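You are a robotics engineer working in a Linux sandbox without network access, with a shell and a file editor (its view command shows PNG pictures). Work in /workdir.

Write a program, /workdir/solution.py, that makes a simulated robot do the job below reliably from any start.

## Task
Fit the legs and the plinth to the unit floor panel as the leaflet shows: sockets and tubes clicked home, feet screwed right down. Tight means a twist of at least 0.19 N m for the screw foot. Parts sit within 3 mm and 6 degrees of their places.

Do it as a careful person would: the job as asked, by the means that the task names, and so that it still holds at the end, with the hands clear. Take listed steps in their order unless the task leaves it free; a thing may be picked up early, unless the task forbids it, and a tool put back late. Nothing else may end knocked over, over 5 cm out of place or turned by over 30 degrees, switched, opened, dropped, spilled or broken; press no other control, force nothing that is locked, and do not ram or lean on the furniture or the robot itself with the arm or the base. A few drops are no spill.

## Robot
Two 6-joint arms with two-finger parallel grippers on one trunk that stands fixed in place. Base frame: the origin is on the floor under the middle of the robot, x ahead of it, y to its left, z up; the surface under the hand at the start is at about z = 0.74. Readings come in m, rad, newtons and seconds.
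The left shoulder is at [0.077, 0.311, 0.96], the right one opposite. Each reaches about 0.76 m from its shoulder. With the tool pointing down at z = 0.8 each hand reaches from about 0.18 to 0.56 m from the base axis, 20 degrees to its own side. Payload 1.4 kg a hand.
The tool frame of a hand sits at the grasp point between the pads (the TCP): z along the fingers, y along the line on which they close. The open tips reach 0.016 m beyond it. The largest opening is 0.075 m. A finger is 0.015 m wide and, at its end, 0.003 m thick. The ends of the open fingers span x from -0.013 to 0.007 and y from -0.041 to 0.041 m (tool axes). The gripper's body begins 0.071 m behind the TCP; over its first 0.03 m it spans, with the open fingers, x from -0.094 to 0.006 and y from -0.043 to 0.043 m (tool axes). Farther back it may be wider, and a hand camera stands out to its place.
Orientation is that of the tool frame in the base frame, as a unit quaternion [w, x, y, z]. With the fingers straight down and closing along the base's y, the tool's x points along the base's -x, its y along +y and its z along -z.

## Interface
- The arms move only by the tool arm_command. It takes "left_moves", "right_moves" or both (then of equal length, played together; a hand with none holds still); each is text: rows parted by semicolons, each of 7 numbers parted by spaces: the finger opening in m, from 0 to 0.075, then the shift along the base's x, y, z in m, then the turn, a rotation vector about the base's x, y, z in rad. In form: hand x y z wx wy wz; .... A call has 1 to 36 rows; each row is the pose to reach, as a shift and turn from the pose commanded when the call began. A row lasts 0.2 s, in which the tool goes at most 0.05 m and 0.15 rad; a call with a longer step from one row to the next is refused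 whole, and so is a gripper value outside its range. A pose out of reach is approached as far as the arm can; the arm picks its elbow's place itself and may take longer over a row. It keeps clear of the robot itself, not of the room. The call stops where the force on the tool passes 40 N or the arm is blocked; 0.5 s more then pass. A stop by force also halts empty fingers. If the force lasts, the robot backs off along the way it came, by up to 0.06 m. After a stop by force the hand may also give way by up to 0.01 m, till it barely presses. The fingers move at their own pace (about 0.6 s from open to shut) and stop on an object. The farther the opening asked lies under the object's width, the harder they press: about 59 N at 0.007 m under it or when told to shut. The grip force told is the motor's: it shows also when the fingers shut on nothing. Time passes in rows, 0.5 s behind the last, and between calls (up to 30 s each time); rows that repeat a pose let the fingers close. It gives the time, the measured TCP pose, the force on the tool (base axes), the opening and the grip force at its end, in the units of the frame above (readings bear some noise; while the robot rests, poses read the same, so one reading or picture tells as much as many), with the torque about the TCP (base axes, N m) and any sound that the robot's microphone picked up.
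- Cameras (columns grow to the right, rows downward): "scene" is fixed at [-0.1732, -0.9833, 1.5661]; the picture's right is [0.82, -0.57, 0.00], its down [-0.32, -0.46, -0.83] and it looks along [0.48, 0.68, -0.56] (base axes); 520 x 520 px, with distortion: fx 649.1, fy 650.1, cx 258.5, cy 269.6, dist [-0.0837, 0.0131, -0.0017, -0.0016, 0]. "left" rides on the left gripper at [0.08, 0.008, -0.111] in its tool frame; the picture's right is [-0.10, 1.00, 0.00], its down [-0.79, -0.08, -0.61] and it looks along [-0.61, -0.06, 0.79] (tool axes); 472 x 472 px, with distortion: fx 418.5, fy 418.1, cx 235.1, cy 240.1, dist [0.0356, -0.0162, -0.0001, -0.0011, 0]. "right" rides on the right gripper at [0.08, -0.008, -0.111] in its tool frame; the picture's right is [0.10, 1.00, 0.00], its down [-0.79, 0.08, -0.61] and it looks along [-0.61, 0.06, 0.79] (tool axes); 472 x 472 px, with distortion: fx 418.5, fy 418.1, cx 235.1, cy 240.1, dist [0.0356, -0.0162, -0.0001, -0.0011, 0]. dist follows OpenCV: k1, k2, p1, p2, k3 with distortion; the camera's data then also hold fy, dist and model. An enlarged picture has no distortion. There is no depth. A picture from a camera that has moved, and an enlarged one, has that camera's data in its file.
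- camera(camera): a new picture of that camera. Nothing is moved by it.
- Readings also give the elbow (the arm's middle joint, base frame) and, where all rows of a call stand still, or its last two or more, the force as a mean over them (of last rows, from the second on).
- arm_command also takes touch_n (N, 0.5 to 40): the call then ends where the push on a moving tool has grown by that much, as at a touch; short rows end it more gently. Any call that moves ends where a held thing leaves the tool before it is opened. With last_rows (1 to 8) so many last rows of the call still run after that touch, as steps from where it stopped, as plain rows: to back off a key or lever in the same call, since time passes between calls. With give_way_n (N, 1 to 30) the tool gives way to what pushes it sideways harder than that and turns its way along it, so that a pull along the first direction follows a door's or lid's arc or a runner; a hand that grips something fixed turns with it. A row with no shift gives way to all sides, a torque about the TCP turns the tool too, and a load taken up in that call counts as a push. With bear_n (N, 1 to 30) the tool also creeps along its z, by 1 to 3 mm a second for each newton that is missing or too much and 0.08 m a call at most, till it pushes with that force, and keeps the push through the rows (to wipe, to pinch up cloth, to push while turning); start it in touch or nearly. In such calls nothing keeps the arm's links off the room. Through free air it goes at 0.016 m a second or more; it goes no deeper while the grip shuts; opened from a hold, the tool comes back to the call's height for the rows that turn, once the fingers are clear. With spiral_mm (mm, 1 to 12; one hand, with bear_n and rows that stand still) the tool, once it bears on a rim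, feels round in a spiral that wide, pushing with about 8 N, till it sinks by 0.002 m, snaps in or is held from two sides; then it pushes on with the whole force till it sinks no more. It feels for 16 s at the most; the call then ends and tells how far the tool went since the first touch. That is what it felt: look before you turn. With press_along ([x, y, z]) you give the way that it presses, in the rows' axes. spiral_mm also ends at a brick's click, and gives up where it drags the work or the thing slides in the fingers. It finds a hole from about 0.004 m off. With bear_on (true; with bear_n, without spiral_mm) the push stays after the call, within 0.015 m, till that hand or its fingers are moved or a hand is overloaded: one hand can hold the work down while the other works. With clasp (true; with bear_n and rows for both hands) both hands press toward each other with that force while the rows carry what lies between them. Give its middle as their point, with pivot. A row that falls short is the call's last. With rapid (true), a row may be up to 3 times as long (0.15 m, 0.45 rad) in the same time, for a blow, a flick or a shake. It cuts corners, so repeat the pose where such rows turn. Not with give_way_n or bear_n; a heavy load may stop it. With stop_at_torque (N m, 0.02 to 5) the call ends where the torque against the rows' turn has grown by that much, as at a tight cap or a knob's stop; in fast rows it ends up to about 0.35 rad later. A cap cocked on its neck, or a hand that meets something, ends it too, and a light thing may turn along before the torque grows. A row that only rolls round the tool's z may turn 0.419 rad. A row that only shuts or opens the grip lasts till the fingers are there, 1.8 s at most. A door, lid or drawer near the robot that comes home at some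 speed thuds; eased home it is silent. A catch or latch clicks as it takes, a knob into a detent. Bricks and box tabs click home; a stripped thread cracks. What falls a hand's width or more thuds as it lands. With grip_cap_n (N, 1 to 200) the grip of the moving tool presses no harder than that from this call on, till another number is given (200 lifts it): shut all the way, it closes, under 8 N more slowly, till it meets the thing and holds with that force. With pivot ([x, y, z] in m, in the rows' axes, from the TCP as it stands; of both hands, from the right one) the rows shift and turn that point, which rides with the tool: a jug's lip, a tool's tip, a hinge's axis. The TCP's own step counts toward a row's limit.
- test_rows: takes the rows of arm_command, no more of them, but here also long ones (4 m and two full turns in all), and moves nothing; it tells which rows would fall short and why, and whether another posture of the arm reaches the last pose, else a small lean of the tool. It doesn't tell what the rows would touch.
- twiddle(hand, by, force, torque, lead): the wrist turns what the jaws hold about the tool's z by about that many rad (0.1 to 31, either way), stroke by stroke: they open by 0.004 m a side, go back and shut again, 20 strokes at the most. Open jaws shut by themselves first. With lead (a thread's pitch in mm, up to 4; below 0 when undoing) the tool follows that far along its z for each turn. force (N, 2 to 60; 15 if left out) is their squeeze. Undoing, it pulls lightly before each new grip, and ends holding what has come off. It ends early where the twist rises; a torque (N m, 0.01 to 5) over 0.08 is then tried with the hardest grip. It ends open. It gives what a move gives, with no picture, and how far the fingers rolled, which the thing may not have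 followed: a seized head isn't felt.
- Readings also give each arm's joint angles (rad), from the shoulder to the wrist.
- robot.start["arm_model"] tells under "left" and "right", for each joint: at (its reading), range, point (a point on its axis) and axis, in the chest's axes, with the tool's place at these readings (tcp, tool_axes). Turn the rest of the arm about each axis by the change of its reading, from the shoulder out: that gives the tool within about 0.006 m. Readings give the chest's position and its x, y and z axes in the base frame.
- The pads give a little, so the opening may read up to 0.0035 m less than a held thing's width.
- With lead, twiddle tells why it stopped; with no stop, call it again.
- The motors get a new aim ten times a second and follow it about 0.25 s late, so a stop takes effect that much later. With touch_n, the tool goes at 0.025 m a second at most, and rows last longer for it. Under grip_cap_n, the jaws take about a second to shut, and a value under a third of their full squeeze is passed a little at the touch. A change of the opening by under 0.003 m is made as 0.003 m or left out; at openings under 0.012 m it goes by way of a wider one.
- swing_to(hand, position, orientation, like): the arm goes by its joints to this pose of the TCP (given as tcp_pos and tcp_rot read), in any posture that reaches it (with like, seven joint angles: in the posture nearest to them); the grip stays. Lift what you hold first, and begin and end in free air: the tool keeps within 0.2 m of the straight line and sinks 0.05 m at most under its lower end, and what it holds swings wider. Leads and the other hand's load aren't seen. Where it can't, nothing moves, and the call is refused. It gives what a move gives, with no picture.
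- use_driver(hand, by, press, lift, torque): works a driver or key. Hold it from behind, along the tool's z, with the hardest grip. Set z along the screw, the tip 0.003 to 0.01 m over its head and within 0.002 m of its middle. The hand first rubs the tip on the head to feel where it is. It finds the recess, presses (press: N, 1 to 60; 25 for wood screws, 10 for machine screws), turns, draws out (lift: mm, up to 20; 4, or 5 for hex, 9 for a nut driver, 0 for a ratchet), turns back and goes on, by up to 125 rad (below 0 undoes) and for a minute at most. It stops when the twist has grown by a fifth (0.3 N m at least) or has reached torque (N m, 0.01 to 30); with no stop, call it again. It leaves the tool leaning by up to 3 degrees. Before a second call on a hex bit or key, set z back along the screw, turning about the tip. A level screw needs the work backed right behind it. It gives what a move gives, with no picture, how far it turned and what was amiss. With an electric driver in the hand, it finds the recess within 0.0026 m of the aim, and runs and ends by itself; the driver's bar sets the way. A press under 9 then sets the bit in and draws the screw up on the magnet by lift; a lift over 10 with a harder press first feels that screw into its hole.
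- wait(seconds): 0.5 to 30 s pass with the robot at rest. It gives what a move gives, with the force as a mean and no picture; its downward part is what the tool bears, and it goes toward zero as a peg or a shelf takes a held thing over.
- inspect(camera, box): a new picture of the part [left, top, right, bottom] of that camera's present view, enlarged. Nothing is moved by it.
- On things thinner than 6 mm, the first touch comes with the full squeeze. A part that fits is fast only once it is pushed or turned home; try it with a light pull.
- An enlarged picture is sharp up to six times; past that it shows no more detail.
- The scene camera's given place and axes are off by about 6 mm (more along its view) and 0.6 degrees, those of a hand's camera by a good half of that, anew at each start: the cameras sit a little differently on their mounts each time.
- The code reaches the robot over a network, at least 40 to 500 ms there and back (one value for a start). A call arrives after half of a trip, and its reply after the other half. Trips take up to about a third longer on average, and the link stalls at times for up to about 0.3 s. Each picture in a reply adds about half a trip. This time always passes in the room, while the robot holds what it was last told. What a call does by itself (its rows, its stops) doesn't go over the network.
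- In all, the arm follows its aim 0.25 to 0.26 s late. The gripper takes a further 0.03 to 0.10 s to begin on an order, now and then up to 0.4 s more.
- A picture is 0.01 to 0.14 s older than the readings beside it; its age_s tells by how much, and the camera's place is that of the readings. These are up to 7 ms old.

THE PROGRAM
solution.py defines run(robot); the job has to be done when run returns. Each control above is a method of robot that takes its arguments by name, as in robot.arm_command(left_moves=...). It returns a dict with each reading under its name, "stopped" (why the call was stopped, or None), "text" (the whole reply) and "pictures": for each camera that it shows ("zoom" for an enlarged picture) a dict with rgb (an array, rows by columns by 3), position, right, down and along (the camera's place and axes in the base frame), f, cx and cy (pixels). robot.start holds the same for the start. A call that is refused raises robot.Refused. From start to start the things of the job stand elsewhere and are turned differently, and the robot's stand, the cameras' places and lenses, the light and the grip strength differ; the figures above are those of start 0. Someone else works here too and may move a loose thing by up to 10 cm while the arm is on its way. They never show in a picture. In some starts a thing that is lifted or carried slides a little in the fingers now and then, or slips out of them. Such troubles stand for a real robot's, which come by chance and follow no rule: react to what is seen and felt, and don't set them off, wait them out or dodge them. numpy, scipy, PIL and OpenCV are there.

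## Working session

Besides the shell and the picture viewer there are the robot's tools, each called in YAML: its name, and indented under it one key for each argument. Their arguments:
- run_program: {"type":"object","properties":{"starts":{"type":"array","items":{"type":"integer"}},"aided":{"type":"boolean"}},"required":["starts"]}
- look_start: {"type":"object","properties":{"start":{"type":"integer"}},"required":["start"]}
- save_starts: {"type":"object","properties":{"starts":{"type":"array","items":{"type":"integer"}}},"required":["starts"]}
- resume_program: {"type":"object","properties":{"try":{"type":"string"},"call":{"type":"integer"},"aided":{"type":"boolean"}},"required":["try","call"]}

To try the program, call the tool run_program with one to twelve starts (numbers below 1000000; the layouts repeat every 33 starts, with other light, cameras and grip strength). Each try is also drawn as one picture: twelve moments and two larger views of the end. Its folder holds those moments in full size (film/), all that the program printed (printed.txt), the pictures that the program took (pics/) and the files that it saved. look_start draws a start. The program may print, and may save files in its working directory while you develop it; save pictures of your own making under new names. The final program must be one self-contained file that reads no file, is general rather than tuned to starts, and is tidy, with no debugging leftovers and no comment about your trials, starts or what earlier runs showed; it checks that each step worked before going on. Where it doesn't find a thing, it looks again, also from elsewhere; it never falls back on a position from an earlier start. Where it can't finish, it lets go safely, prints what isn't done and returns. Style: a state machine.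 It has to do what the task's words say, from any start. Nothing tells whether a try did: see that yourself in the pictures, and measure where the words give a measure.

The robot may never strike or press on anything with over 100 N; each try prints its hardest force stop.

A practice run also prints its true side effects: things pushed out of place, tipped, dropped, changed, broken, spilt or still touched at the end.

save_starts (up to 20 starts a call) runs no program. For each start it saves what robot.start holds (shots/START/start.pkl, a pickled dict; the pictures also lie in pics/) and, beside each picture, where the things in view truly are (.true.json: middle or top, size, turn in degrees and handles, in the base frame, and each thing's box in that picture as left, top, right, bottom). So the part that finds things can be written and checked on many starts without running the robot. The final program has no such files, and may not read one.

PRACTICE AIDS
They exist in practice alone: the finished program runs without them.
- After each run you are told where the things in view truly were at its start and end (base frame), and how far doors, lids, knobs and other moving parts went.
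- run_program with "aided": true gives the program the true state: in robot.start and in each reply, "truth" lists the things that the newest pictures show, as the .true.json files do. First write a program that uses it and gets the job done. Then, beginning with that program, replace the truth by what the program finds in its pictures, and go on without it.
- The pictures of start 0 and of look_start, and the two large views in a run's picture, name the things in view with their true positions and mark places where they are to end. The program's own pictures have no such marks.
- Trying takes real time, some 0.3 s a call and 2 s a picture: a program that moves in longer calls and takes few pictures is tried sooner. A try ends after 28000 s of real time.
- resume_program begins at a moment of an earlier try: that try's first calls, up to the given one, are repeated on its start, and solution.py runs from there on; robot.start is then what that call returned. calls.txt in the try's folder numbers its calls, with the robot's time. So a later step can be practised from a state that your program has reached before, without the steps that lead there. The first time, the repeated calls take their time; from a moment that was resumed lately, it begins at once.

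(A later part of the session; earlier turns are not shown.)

```bash
cd /workdir; ls; ls dev src; wc -l src/*; ls runs | tail -15
```

```text
__pycache__
cache
dev
pics
runs
shots
solution.py
src
src_031
src_033
src_035
src_038
src_039
src_043
src_046
src_049
start0
dev:
base.py
build.sh
cal0.py
cal1.py
cal2.py
cal_0.pkl
cal_17.pkl
cal_6.pkl
e1.py
e2.py
e3.py
e4.py
e5.py
e6.py
ed.py
ff.py
ff2.py
fin.py
fr1.py
harness.py
j1.py
j2.py
j3.py
jl.py
kin.py
kin0.py
layouts.py
lg.py
lib.py
mont.py
p.py
pk.py
pk2.py
pl.sh
q.py
r1.py
r2.py
r3.py
r4.py
r5.py
reach.py
s.sh
see.py
shape.py
st.py
sv.py
t1.py
t2.py
t3.py
t4.py
t5.py
tone.py
tone2.py
tr.sh
x1.py
x10.py
x2.py
x20.py
x21.py
x22.py
x3.py
x30.py
x4.py
x40.py
x41.py
x5.py
x6.py
x7.py
x8.py
x9.py

src:
00_head.py
10_geometry.py
20_arm.py
30_things.py
40_vision.py
45_finding.py
50_planner.py
55_grips.py
60_rig.py
65_calibration.py
70_handling.py
72_fitting.py
75_screwing.py
80_plinth.py
90_job.py
    21 src/00_head.py
    93 src/10_geometry.py
   195 src/20_arm.py
    87 src/30_things.py
   286 src/40_vision.py
   194 src/45_finding.py
   134 src/50_planner.py
   169 src/55_grips.py
   201 src/60_rig.py
    81 src/65_calibration.py
   137 src/70_handling.py
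   189 src/72_fitting.py
    92 src/75_screwing.py
   486 src/80_plinth.py
   231 src/90_job.py
  2596 total
046_start98
047_start91
048_start78
049_start33
049_start34
049_start35
049_start38
049_start39
049_start40
049_start42
049_start43
049_start44
049_start46
049_start47
049_start57
```

```bash
cd /workdir; cat src/80_plinth.py
```

```text
# ---------------------------------------------------------------- hanging the plinth

PINS = np.array([(-0.105, -0.0095, 0.0263), (0.105, -0.0095, 0.0263)])
PIN_DEPTH = 0.0137
PLINTH_WEIGHT = 3.5
PINCH, ASKEW = 12, 38 * DEG
CLIP_LEEWAY = 12 * DEG
PLINTH_SKIN = np.column_stack(grid(np.linspace(-0.15, 0.15, 31), (0, 0.016), (0.003, 0.03, 0.06, 0.12)))
EYE = np.array([(0, 0.037, 0.016)])
LEG = Kind("leg", "black", SOCKET.pieces[1:] + [Drum(16, 40, 116), Drum(27.2, 115.3, 128.8, foot=(0.2, 0.2), crown=(7, 1.6))])


def sight_plinth(rig, view, start, pivot, held=False):
    """The Fit of the plinth from among starts around a pose. One that is held is also sought where it may have slid to."""
    shifts = np.column_stack(grid((0, -0.01, 0.01), (0, -0.004, 0.004, -0.008, 0.008), (0, -0.005, 0.005)))
    others = [leg for leg in rig.fitted() if norm(leg.middle - origin(view.pose)) < norm(pivot - origin(view.pose)) + 0.2]
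    fits = [Fit([view], PLINTH, start @ shift(*by), [0.004] * 3 + [0.015] * 3, (8, 5, 3, 2), others, pivot) for by in shifts]
    fit = max(fits, key=lambda fit: fit.matched - (norm(between(start, fit.pose)[:3]) / 0.004) ** 2)
    if held and fit.share < 0.55:
        slid = max((Fit([view], PLINTH, twisted(start @ shift(x, 0, z), np.r_[[0] * 5, turn], pivot), [0.006] * 3 + [0.04] * 3,
                        (20, 12, 8, 5, 3, 2), others, pivot)
                    for x, z, turn in zip(*grid((-0.01, 0, 0.01), np.arange(-0.048, 0.001, 0.012), (-0.08, 0, 0.08)))),
                   key=lambda fit: fit.matched)
        say("  slid?", (between(start, slid.pose) * 1e3).round(0), slid.matched, round(slid.share, 2), "near", fit.matched, round(fit.share, 2))  # dev
        fit = slid if slid.share > 0.55 and slid.matched > fit.matched + 20 else fit
    say("  board", view.arm.name, (between(start, fit.pose) * 1e3).round(0), fit.matched, round(fit.share, 2))  # dev
    keep("board" + view.arm.name[0], view, [Thing(PLINTH, fit.pose)])  # dev
    return fit


def sight_leg(rig, views, hole):
    """The Fit of the leg at that hole."""
    base, clip = rig.seat(SOCKET, hole), rig.fitted(CLIP, hole)[0]
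    others = [part for part in rig.fitted() if part.seat[1] != hole and part.seat[1] > 1] + [clip]
    leg = best_fit(views, LEG, base, [0.003, 0.003, 0.002, 0.008, 0.008, 0], others, place(clip.pose, EYE)[0])
    say("  leg", hole, (between(base, leg.pose) * 1e3).round(1), leg.matched, round(leg.share, 2))  # dev
    keep(f"leg{hole}", views[0], [Thing(LEG, leg.pose)])  # dev
    return leg


def peer_at_clip(rig, hole, facing=np.zeros(3)):
    """A close picture of the clip at that hole."""
    around = np.column_stack(grid((-0.012, 0.012), (0.03, 0.042), (0.005, 0.02, 0.035)))
    points = place(rig.seat(CLIP, hole), np.vstack([around, [(0, 0, 0.115), (0, -0.035, -0.02)]]))
    return rig.peer(points, (0.2, 0.3), facing)


def turn_of(rig, clip):
    return heading(inverse(rig.seat(*clip.seat)) @ clip.pose)


def eye_offsets(rig):
    """How far each clip's eye is off its place, along the panel's axes."""
    return np.array([place(spin("z", turn_of(rig, rig.fitted(CLIP, hole)[0])), EYE)[0] for hole in (0, 1)]) - EYE


def worst_turn(rig):
    """The turn of the clip that is farther off its place."""
    return max((turn_of(rig, clip) for clip in rig.fitted(CLIP)), key=abs)


def sight_clip(rig, clip):
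    """Takes the clip's turn on its tube from a close look. What is unclear or unexpected is looked at from other sides too."""
    hole, facing, votes = clip.seat[1], np.zeros(3), np.zeros(60)
    others = rig.fitted(TUBE) + rig.fitted(FOOT) + [Thing(BRACKETS, plinth.pose) for plinth in rig.loose(PLINTH)]
    for convincing in (60, 42, 30):
        view = peer_at_clip(rig, hole, facing)
        facing = axis_of(spin("z", 140 * DEG) @ view.pose, "z") * (1, 1, 0)
        views = [view, rig.look(view.arm, clip.middle, 0.11)]
        leg = sight_leg(rig, views, hole)
        if leg.share < 0.35:
            continue
        ring = leg.pose @ inverse(rig.seat(SOCKET, hole)) @ clip.pose
        fits = [Fit(views[1:], CLIP, ring @ spin("z", turn * DEG), [0.0005] * 3 + [0, 0, 0.05], (10, 6, 3, 2), others,
                    origin(ring)) for turn in range(0, 360, 6)]
        matched = np.array([fit.matched + 4 * (fit is fits[0]) for fit in fits])
        votes += matched - np.median(matched)
        turn = heading(inverse(ring) @ fits[np.argmax(votes)].pose)
        say("  clip", hole, round((turn_of(rig, clip) + turn) / DEG, 1), votes.max(), votes[0], np.median(matched))  # dev
        keep(f"clip{hole}", views[1], [Thing(CLIP, fits[np.argmax(votes)].pose)])  # dev
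        if votes.max() > (12 if abs(turn) < CLIP_LEEWAY else convincing):
            clip.pose = clip.pose @ spin("z", turn)
            verdict(rig, view.arm, clip)  # dev
            return
    if not votes.any():
        raise Setback("the legs are not where they were")


def blocks_clips(rig, plinth):
    """Whether the plinth stands where the eyes go as the clips are turned to their places."""
    eyes = [place(rig.seat(*clip.seat) @ spin("z", np.linspace(0, turn_of(rig, clip), 12)), EYE)[:, 0] for clip in rig.fitted(CLIP)]
    return room_around(np.vstack(eyes), 0.008, [Thing(BRACKETS, plinth.pose)]) < 0.004


def parking(rig):
    """A pose beside the plinth's seat, at which its pins are clear of the clips' way back."""
    return rig.seat(PLINTH, 0) @ shift(np.copysign(0.022, worst_turn(rig)))


def turn_clip(rig, clip):
    """Reaches down past the foot and turns the clip toward its place, as far as one grip allows."""
    grips = (spin("z", np.arange(0, 360, 4) * DEG)[:, None] @ across(0.016, np.arange(20, 71, 5), 0.042)[0]).reshape(-1, 4, 4)
    opening, rises = 0.06, (LIFT, 0.06, 0.1)
    for by in -turn_of(rig, clip) / np.array([1, 2, 4]):
        costs = np.array([sum(effort(arm, pose @ grips, rise, rig.obstacles(clip) + [Thing(CLIP, pose)], opening, spare=0.5)
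                              for pose in (clip.pose, clip.pose @ spin("z", by)) for rise in rises) for arm in rig.arms])
        if np.isfinite(costs).any():
            break
    else:
        raise Setback("the clip cannot be reached")
    hand, best = np.unravel_index(np.argmin(costs), costs.shape)
    arm, grip = rig.arms[hand], grips[best]
    say("  TURN CLIP", clip.seat[1], arm.name, round(by / DEG), "tilt", round(lean_of(grip @ spin("x", np.pi)) / DEG), costs.min())  # dev
    arm.opening = opening
    rig.travel(arm, arm.solve(way_out(clip.pose @ grip, rises[-1])[1])[0])
    reach_for(rig, arm, clip.pose @ grip)
    rig.set_jaws({arm: 0.0}, grip_cap_n=GENTLE)
    say("  shut", round(arm.width, 4), (between(clip.pose @ grip, arm.tool) * 1e3).round(1), arm.force)  # dev
    if abs(arm.width - 0.0415) < 0.004:
        clip.pose = clip.pose @ spin("z", swivel(rig, arm, clip, grip, 0.0, by, 4 * DEG)[0])
    let_go(rig, arm, opening, rises[-1])


def look_at_plinth(rig, plinth):
    """Takes the plinth's pose from a wide view."""
    points = place(plinth.pose, np.column_stack(grid(np.linspace(-0.16, 0.16, 7), (-0.02,), (0.01, 0.06, 0.13))))
    relocate(rig, rig.peer(points, (0.3, 0.42), axis_of(plinth.pose, "y")), plinth)


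def pin_miss(rig, view, hole, plinth):
    """How far the pin at that hole is off its place, along the panel's axes, if the plinth stands on the panel; or None."""
    views = [view, rig.look(view.arm, place(rig.seat(PLINTH, 0), PINS * (1.1, 3, 2.4))[hole], 0.15)]
    leg = sight_leg(rig, views, hole)
    seat = leg.pose @ shift(*-HOLES[hole]) @ PLINTH_SEAT
    start = seat @ shift(*place(inverse(rig.seat(PLINTH, 0)), origin(plinth.pose)[None])[0] * (1, 1, 0))
    board = best_fit(views, PLINTH, start, [0.002, 0.002, 0, 0.006, 0.006, 0.006], rig.fitted(), place(start, PINS)[hole])
    miss = (place(inverse(seat) @ board.pose, PINS) - PINS)[hole]
    say("  pin", hole, view.arm.name, (miss * 1e3).round(1), (between(seat, board.pose)[3:] / DEG).round(1), board.matched, round(board.share, 2))  # dev
    keep(f"pin{hole}", views[1], [Thing(PLINTH, board.pose), Thing(LEG, leg.pose)])  # dev
    verdict(rig, view.arm, Thing(PLINTH, rig.seat(PLINTH, 0)))  # dev
    return miss if leg.share > 0.28 and board.share > 0.45 else None


def sight_pin(rig, hole, plinth):
    """A close picture of the leg at that hole with the plinth's end behind it, and the pin's miss in it.

    What is unclear, or shows the pin beside its eye, is looked at from other places too.
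    """
    points = np.array([(0.15, -0.003, z) for z in (0.01, 0.05, 0.09, 0.12)] + [(0.13, -0.003, 0.003), (0.12, -0.003, 0.12),
                      (0.105, -0.0465, 0.135), (0.105, -0.08, 0.005), (0.135, -0.0465, 0.005)]) * (2 * hole - 1, 1, 1)
    for aside in (0.0, 1.0, -0.5):
        facing = rig.panel.pose[:3, :3] @ (aside * (1 - 2 * hole), 1, 0)
        view = rig.peer(place(rig.seat(PLINTH, 0), points), (0.22, 0.34), facing)
        miss = pin_miss(rig, view, hole, plinth)
        if miss is not None and abs(miss[1]) < 0.0045:
            return view, miss
    raise Setback("the plinth is not at its seat", plinth.middle)


def pinch(skew, shallower=0.0):
    """For fingers askew on an end of the plinth: how far they reach past its corner, how much of its length lies
    between them, and their width."""
    overlap = 0.021 - 0.007 * skew - shallower
    bite = (overlap + 0.016 * np.sin(skew)) / np.cos(skew)
    return overlap, bite, 0.016 * np.cos(skew) + bite * np.sin(skew)


def skew_of(grip):
    return np.arcsin(min(abs(grip[0, 1]), 0.9))


def grips_at_end(side):
    """Grips on one end of the plinth, by styles and skews, with their widths and drawbacks. Askew, a hand reaches farther."""
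    heights, tilts = (column[:, None] for column in grid([0.07, 0.08, 0.09, 0.105, 0.118], np.arange(40, 90, 4) * DEG))
    skews = np.arange(0, 61, 5) * DEG + 0 * tilts
    overlap, bite, widths = pinch(skews)
    poses = (shift(side * (0.15 - bite / 2), 0.008, heights) @ spin("z", np.pi / 2 + side * (np.pi / 2 - skews))
             @ shift(overlap / 2) @ pointing(0, tilts) @ shift(0.011, 0, -0.0165))
    return poses, widths, 2.5 * skews ** 2 + 30 * np.maximum(heights - 0.105, 0)


def grips_on_top(places=(0,), drawback=2):
    places, turns, tilts = (column[:, None] for column in grid(places, [0, np.pi], np.arange(-20, 61, 5) * DEG))
    poses = shift(places, 0.008, 0.104) @ pointing(turns, tilts) @ shift(*-PAD)
    return poses, np.full(tilts.shape, 0.016), drawback + tilts ** 2 / 2


def blindness(arm, grips):
    """The share of the nearest pin and leg that lies outside the picture of a hand with these grips."""
    points = np.array([(0.105, -0.0095, z) for z in (0.015, 0.03, 0.05)] + [(0.105, y, 0.05) for y in (-0.03, -0.05, -0.07)])
    seen = place(inverse(grips @ arm.mount), points * (-arm.side, 1, 1))
    return np.mean(np.any(np.abs(seen[..., :2]) > 0.54 * seen[..., 2:], -1), -1)


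def easiest_hold(arm, family, start, way, end, things):
    """The cost of the easiest grip of a family, that grip at each pose of the way, and its width at the start.

    Where one skew does not suit both the start and the end, the hand swivels on the plinth as it goes.
    """
    poses, spans, drawbacks = family
    taking, leaving = (drawbacks + effort(arm, pose @ poses, 0.0, things + [Thing(PLINTH, pose)], spans + 0.014, 0, 0.6)
                       for pose in (start, end))
    swivels = np.abs(np.subtract.outer(*[np.arange(poses.shape[1])] * 2))
    costs = taking[:, :, None] + (leaving + 2 * blindness(arm, poses) * swivels.any())[:, None] + 0.3 * swivels + (swivels > 0)
    for best in np.argsort(costs, None)[:min(np.isfinite(costs).sum(), 200)]:
        style, first, last = np.unravel_index(best, costs.shape)
        grips = blend(poses[style, first], poses[style, last], np.linspace(0, 1, len(way)))
        joints, room = arm.solve(way @ grips)
        if room.min() > 0.02 and clearance(arm, joints, things, spans[style, first]).min() > 0.002:
            return costs.flat[best], grips, spans[style, first]
    return np.inf, None, None


def plinth_room(poses, things):
    """How far the plinth keeps from the things at each pose."""
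    return room_around(place(poses, np.vstack([PLINTH_SKIN, BRACKETS.corners[::4]])), 0, things)


def plinth_way(start, end, things):
    """Poses that lead from over one pose of the plinth to over another, as low as the things allow."""
    for height in (TABLE + 0.055, TABLE + 0.17):
        first, last = (moved(pose, (height - pose[2, 3]) * UP) for pose in (start, end))
        way = np.concatenate([first[None], glide(first, last, 0.02)])
        if plinth_room(way, [thing for thing in things if thing.kind is FOOT]).min() > 0.003:
            break
    return way


class Carry:
    """The easiest way for one of the teams of hands to bring the plinth from one pose to another, and the doing of it.

    grips: each hand's pose on the plinth. trim: by how much the hands are told to go beyond, so that they get there.
    """

    def __init__(self, rig, start, end, final=False, teams=None):
        self.rig, self.goal, self.final, self.trim = rig, end, final, np.zeros(6)
        things = [thing for thing in rig.things if thing.kind is not PLINTH]
        self.way = end[None] if teams else plinth_way(start, end @ shift(y=0.012 * final), things)
        right, left = rig.arms
        options = [{arm: easiest_hold(arm, family, start, self.way, end, things) for arm, family in team.items()} for team in
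                   teams or ({right: grips_at_end(1), left: grips_at_end(-1)}, {right: grips_on_top()}, {left: grips_on_top()})]
        costs = [sum(hold[0] for hold in option.values()) for option in options]
        self.cost, self.holds = min(costs), options[np.argmin(costs)]
        self.plinth, self.grips = None, {}

    @property
    def pose(self):
        """Where the hands have the plinth."""
        marks = 0.03 * np.vstack([np.eye(3), -np.eye(3)])
        own, now = (place(np.array(tools), marks).reshape(-1, 3)
                    for tools in (list(self.grips.values()), [arm.tool for arm in self.grips]))
        pose = shift(*now.mean(0))
        pose[:3, :3] = Rotation.align_vectors(now - now.mean(0), own - own.mean(0))[0].as_matrix()
        return pose @ shift(*-own.mean(0))

    def know(self, pose):
        self.plinth.pose = pose
        self.grips = {arm: inverse(pose) @ arm.tool for arm in self.holds}

    def go(self, *poses, step=0.012, bearing=PLINTH_WEIGHT, shove=0.0, grips=None):
        """Takes the plinth straight from pose to pose, bearing so much of its weight, shoving it lengthwise and
        swivelling to other grips.

        So that it is not squeezed out, hands that sit askew press toward each other and shut only so far.
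        """
        path = np.vstack([glide(start, end, step) for start, end in zip((self.pose,) + poses, poses)])
        path = np.array([twisted(pose, self.trim, origin(pose)) for pose in path])
        before, self.grips = self.grips, grips or self.grips
        clasp = PINCH * max(np.sin(max(map(skew_of, self.grips.values()))) - 0.35, 0) * (len(self.grips) > 1)
        for arm, grip in self.grips.items():
            if arm.load:
                arm.opening = pinch(skew_of(grip), 0.007)[2] * (skew_of(grip) > ASKEW)
            lengthwise = (shove - clasp * np.sign(grip[0, 3])) * axis_of(path[-1], "x")
            arm.push = np.r_[bearing / len(self.grips) * UP + lengthwise, 0, 0, 0]
        shares = np.linspace(0, 1, len(path) + 1)[1:]
        self.rig.move({arm: arm.solve(path @ blend(before[arm], grip, shares))[0] for arm, grip in self.grips.items()})
        self.plinth.pose = self.pose

    def settle(self, pose, within=0.0012):
        """Takes the plinth to the pose and nudges it until it is there."""
        self.go(pose, step=0.006)
        for _ in range(3):
            say("  settle", (between(pose, self.pose) * 1e3).round(1), [round(arm.width, 4) for arm in self.grips])  # dev
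            if norm(place(pose, PINS) - place(self.pose, PINS)).max() < within:
                break
            self.trim = np.clip(self.trim + 0.7 * between(self.pose, pose), *np.outer((-1, 1), [0.03] * 3 + [0.1] * 3))
            self.go(pose)

    def grasp(self, plinth, squeeze):
        rig, self.plinth, tools = self.rig, plinth, {}
        for arm in rig.arms:
            rig.park(arm)
        for arm, (_, grips, width) in self.holds.items():
            arm.opening, tool = min(width + 0.022, OPEN), plinth.pose @ grips[0]
            rig.travel(arm, arm.solve(way_out(tool, 0)[1])[0], alone=False)
            view = rig.look(arm)
            fit = sight_plinth(rig, view, plinth.pose, origin(tool))
            if fit.share < 0.4:
                raise Setback("the plinth is not where it was", plinth.middle)
            tools[arm] = moved(tool, origin(fit.pose @ grips[0]) - origin(tool))
        for arm, tool in tools.items():
            rig.slide(arm, way_out(tool, 0)[1], tool, step=0.008)
            arm.push = np.zeros(6)
            rig.settle(arm, tool, 0.002)
        rig.set_jaws({arm: width * (skew_of(grips[0]) > ASKEW) for arm, (_, grips, width) in self.holds.items()}, grip_cap_n=squeeze)
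        say("  shut", [(round(arm.width, 4), round(float(self.holds[arm][2]), 4), (between(tools[arm], arm.tool) * 1e3).round(0)) for arm in tools])  # dev
        self.know(plinth.pose)
        if any(not max(0.012, self.holds[arm][2] - 0.012) < arm.width < self.holds[arm][2] + 0.01 for arm in tools):
            self.let_go()
            raise Setback("the plinth was missed", plinth.middle)
        self.go(plinth.pose, bearing=0)
        say("  clasped", [(round(arm.width, 4), (between(tools[arm], arm.tool) * 1e3).round(0)) for arm in tools])  # dev
        for arm in tools:
            arm.load, arm.held_width = Thing(PLINTH, inverse(self.grips[arm])), 0.016

    def take(self, plinth):
        start = plinth.pose
        self.grasp(plinth, PINCH if len(self.holds) > 1 else FIRM)
        self.go(start)
        verdict(self.rig, self.rig.arms[0], Thing(PLINTH, self.pose))  # dev
        self.go(moved(start, 0.015 * UP), self.way[0], step=0.006)
        for k, pose in enumerate(self.way[1:]):
            self.go(pose, step=0.008, grips={arm: grips[k + 1] @ inverse(grips[k]) @ self.grips[arm]
                                             for arm, (_, grips, _) in self.holds.items()})
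            say("  carried", [round(arm.width, 4) for arm in self.grips], (between(pose, self.pose) * 1e3).round(0))  # dev
            if len(self.grips) > 1 and (abs(self.pose[2, 3] - pose[2, 3]) > 0.007 or k == len(self.way) - 2):
                self.look()

    def let_go(self):
        for arm in self.grips:
            arm.load, arm.push = None, np.zeros(6)
        self.rig.move({arm: arm.joints for arm in self.grips})
        self.rig.set_jaws({arm: min(max(arm.width, 0.016) + 0.016, OPEN) for arm in self.grips}, grip_cap_n=FIRM)
        for arm in self.grips:
            arm.push = None
            self.rig.slide(arm, way_out(arm.tool, 0)[1], step=0.008)

    def look(self):
        """Takes from a picture of each pin how the hands have the plinth. Returns the holes, views and Fits that showed it."""
        rig, start, seen = self.rig, self.pose, []
        for hole in (0, 1):
            try:
                view = rig.look(rig.arms[1 - hole]) if len(self.grips) > 1 else peer_at_clip(rig, hole)
            except Setback:
                continue
            board = sight_plinth(rig, view, start, place(start, PINS)[hole], held=True)
            if board.share > 0.4:
                seen.append((hole, view, board))
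        if seen:
            self.know(blend(seen[0][2].pose, seen[-1][2].pose, [0.5])[0])
        return seen

    def lower(self, rest):
        """Stands the plinth at a pose, by a way that keeps its pins over the clips, and lets go."""
        height = max(self.pose[2, 3], rest[2, 3] + PIN_DEPTH + HOVER)
        self.go(moved(self.pose, (height - self.pose[2, 3]) * UP), step=0.006)
        self.settle(moved(rest, (height - rest[2, 3]) * UP), 0.003)
        self.settle(moved(rest, 0.008 * UP), 0.002)
        self.go(moved(rest, -0.003 * UP), step=0.004, bearing=0)
        self.plinth.pose = moved(rest, (origin(self.pose) - origin(rest)) * (1, 1, 0))
        self.let_go()

    def sight(self):
        """Looks at both pins and legs. Returns the mouths of the eyes, as the hands' readings have them."""
        rig, seen = self.rig, self.look()
        if not seen:
            raise Setback("the plinth has shifted in the fingers", self.plinth.middle)
        eyes = np.array([place(rig.fitted(CLIP, hole)[0].pose, EYE)[0] for hole in (0, 1)])
        slopes = self.goal[:3, :3] @ np.eye(5)[[(0, 1, 2), (0, 3, 4)],]
        normal, pull = np.diag(np.array([0.002] + [0.005] * 4) ** -2), np.zeros(5)
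        for hole, view, board in seen:
            leg, ray = sight_leg(rig, [view], hole), unit(eyes[hole] - origin(view.pose))
            if leg.share > 0.35:
                miss = (place(leg.pose @ inverse(rig.seat(SOCKET, hole)), eyes) - eyes
                        - place(board.pose, PINS) + place(self.pose, PINS))[hole]
                weight = slopes[hole].T @ inverse(board.doubt + leg.doubt + np.eye(3) * 0.0004 ** 2 + np.outer(ray, ray) * 0.005 ** 2)
                normal, pull = normal + weight @ slopes[hole], pull + weight @ miss
        say("  eyes", (np.linalg.solve(normal, pull) * 1e3).round(1), (np.sqrt(np.diag(inverse(normal))) * 1e3).round(1), "pins off", (((place(self.pose, PINS) - eyes - slopes @ np.linalg.solve(normal, pull)) @ self.goal[:3, :3]) * 1e3).round(1).tolist())  # dev
        verdict(rig, seen[0][1].arm, Thing(PLINTH, rig.seat(PLINTH, 0)))  # dev
        return eyes + slopes @ np.linalg.solve(normal, pull)

    def over(self, points, offsets):
        """The upright pose that has the pins at the points, each off by so much along the panel's axes."""
        first, second = points + np.array(offsets) @ self.goal[:3, :3].T
        along = unit(second - first)
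        return (shift(*(first + second) / 2) @ spin("z", np.arctan2(along[1], along[0])) @ spin("y", -np.arcsin(along[2]))
                @ shift(*-PINS.mean(0)))

    def misses(self, eyes):
        """How far the pins' tips are off the mouths of the eyes, along the panel's axes."""
        return (place(self.pose, PINS) - eyes) @ self.goal[:3, :3]

    def hang(self):
        """Dabs each pin on its eye until it sinks in. Returns the mouths of the eyes."""
        self.settle(moved(self.goal @ shift(y=0.012), (PIN_DEPTH + HOVER + 0.005) * UP), 0.003)
        eyes, offsets = self.sight(), np.zeros((2, 3))
        sunk, searches = np.zeros(2, bool), [Search(0.0018, 0.002) for _ in PINS]
        for attempt in range(12):
            lead, apart = int(sunk[0]), (eyes[1] - eyes[0]) @ self.goal[:3, 0] - norm(PINS[1] - PINS[0])
            offsets[lead, :2] = searches[lead].best()
            offsets[1 - lead, 0] = offsets[lead, 0] + apart * (2 * lead - 1)
            offsets[:, 2] = np.where(sunk, -0.008, 0.007)
            if attempt % 2 == 0 and not sunk.any():
                self.settle(self.over(eyes, offsets + (0, 0.003, 0)), 0.003)
                eyes = self.sight()
            self.settle(self.over(eyes, offsets))
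            offsets[:, 2] = np.where(sunk | (np.abs(offsets[:, 0] - offsets[lead, 0]) < 0.005), -0.011, 0.003)
            self.go(self.over(eyes, offsets), step=0.004, bearing=PLINTH_WEIGHT * (1 - len(self.grips) / 4))
            misses = self.misses(eyes)
            sunk = (misses[:, 2] < -0.0055) & (sunk | (norm(misses[:, :2]) < 0.008))
            say("  peck", lead, (searches[lead].best() * 1e3).round(1), (misses * 1e3).round(1).tolist(), sunk)  # dev
            if sunk.all():
                return eyes
            if not sunk[lead]:
                searches[lead].misses.append(misses[lead, :2])
            offsets = np.c_[misses[:, :2], np.where(sunk, -0.008, 0.007)]
            self.go(self.over(eyes, offsets), step=0.005)
        self.go(self.over(eyes, [(0, 0, HOVER)] * 2), step=0.005)
        raise Setback("the plinth's pins did not go in")

    def rock(self, pose):
        """Rocks the plinth on the panel, so that no pin stays jammed and no clip cocked."""
        for angle in (0.0, -0.05, 0.025, 0.0):
            self.go(pose @ spin("x", angle), step=0.004, bearing=0)

    def stand(self, eyes):
        """Centres the plinth by its pins, stands it on the panel and, if both pins are right in, lets go."""
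        offsets = self.misses(eyes)
        offsets[:, 0] -= 0.8 * np.mean((offsets + eye_offsets(self.rig))[:, 0])
        offsets[:, 2] = -0.011
        truly(self, "dabbed")  # dev
        self.go(self.over(eyes, offsets), step=0.002)
        offsets[:, 2] = -PIN_DEPTH - 0.002
        self.rock(self.over(eyes, offsets))
        say("  stood", (self.misses(eyes) * 1e3).round(1).tolist())  # dev
        if self.misses(eyes)[:, 2].max() > -0.0105 and self.misses(self.sight())[:, 2].mean() > -0.0105:
            self.go(self.over(eyes, offsets * (1, 1, 0) + HOVER * UP), step=0.005)
            raise Setback("the plinth's pins have jammed")
        self.plinth.pose = self.goal
        self.let_go()
        truly(self, "free")  # dev


def plan_carry(rig, plinth):
    """The first Carry toward the plinth's seat: straight there, or to a rest between the legs for a new grip.

    While a clip is to be turned, the Carry leads out of its way.
    """
    final = abs(worst_turn(rig)) < CLIP_LEEWAY
    seat = rig.seat(PLINTH, 0) if final else parking(rig)
    direct = Carry(rig, plinth.pose, seat, final)
    ways = [(direct.cost, direct)]
    x, y, turns = grid((-0.03, 0.03), (-0.05, 0, 0.05), np.arange(-120, -59, 15) * DEG)
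    rests = rig.panel.pose @ shift(x, y) @ spin("z", turns)
    for rest in rests[plinth_room(moved(rests, 0.005 * UP), rig.fitted()) > 0.007] if direct.cost == np.inf else ():
        first = Carry(rig, plinth.pose, rest)
        if first.cost < np.inf:
            ways.append((first.cost + Carry(rig, rest, seat, final).cost, first))
    cost, carry = min(ways, key=lambda way: way[0])
    if cost == np.inf:
        raise Setback("the plinth cannot be brought to its seat")
    return carry


def set_straight(rig, plinth):
    """Slides the hung plinth lengthwise with one hand, while the other watches an end."""
    families = (grips_on_top((-0.05, 0, 0.05), 0), grips_at_end(1), grips_at_end(-1))
    carry = Carry(rig, plinth.pose, plinth.pose, teams=[{arm: grips} for arm in rig.arms for grips in families])
    if carry.cost == np.inf:
        raise Setback("the plinth cannot be reached")
    holder, = carry.holds
    say("  STRAIGHT", describe(carry))  # dev
    carry.grasp(plinth, PINCH)
    try:
        hole = int(np.argmax(norm(place(plinth.pose, PINS) - (origin(holder.tool) + holder.base) / 2)))
        (view, miss), target = sight_pin(rig, hole, plinth), carry.pose
        for _ in range(10):
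            if miss is None or abs(miss[0]) < 0.0008 or abs(miss[1]) > 0.005:
                break
            plinth.pose = rig.seat(PLINTH, 0) @ shift(*miss)
            target = target @ shift(-np.clip(0.7 * miss[0], -0.003, 0.003))
            carry.go(target, step=0.001, bearing=0, shove=-np.sign(miss[0]))
            miss = pin_miss(rig, rig.look(view.arm), hole, plinth)
    finally:
        carry.let_go()
    truly(carry, "nudged")  # dev
```

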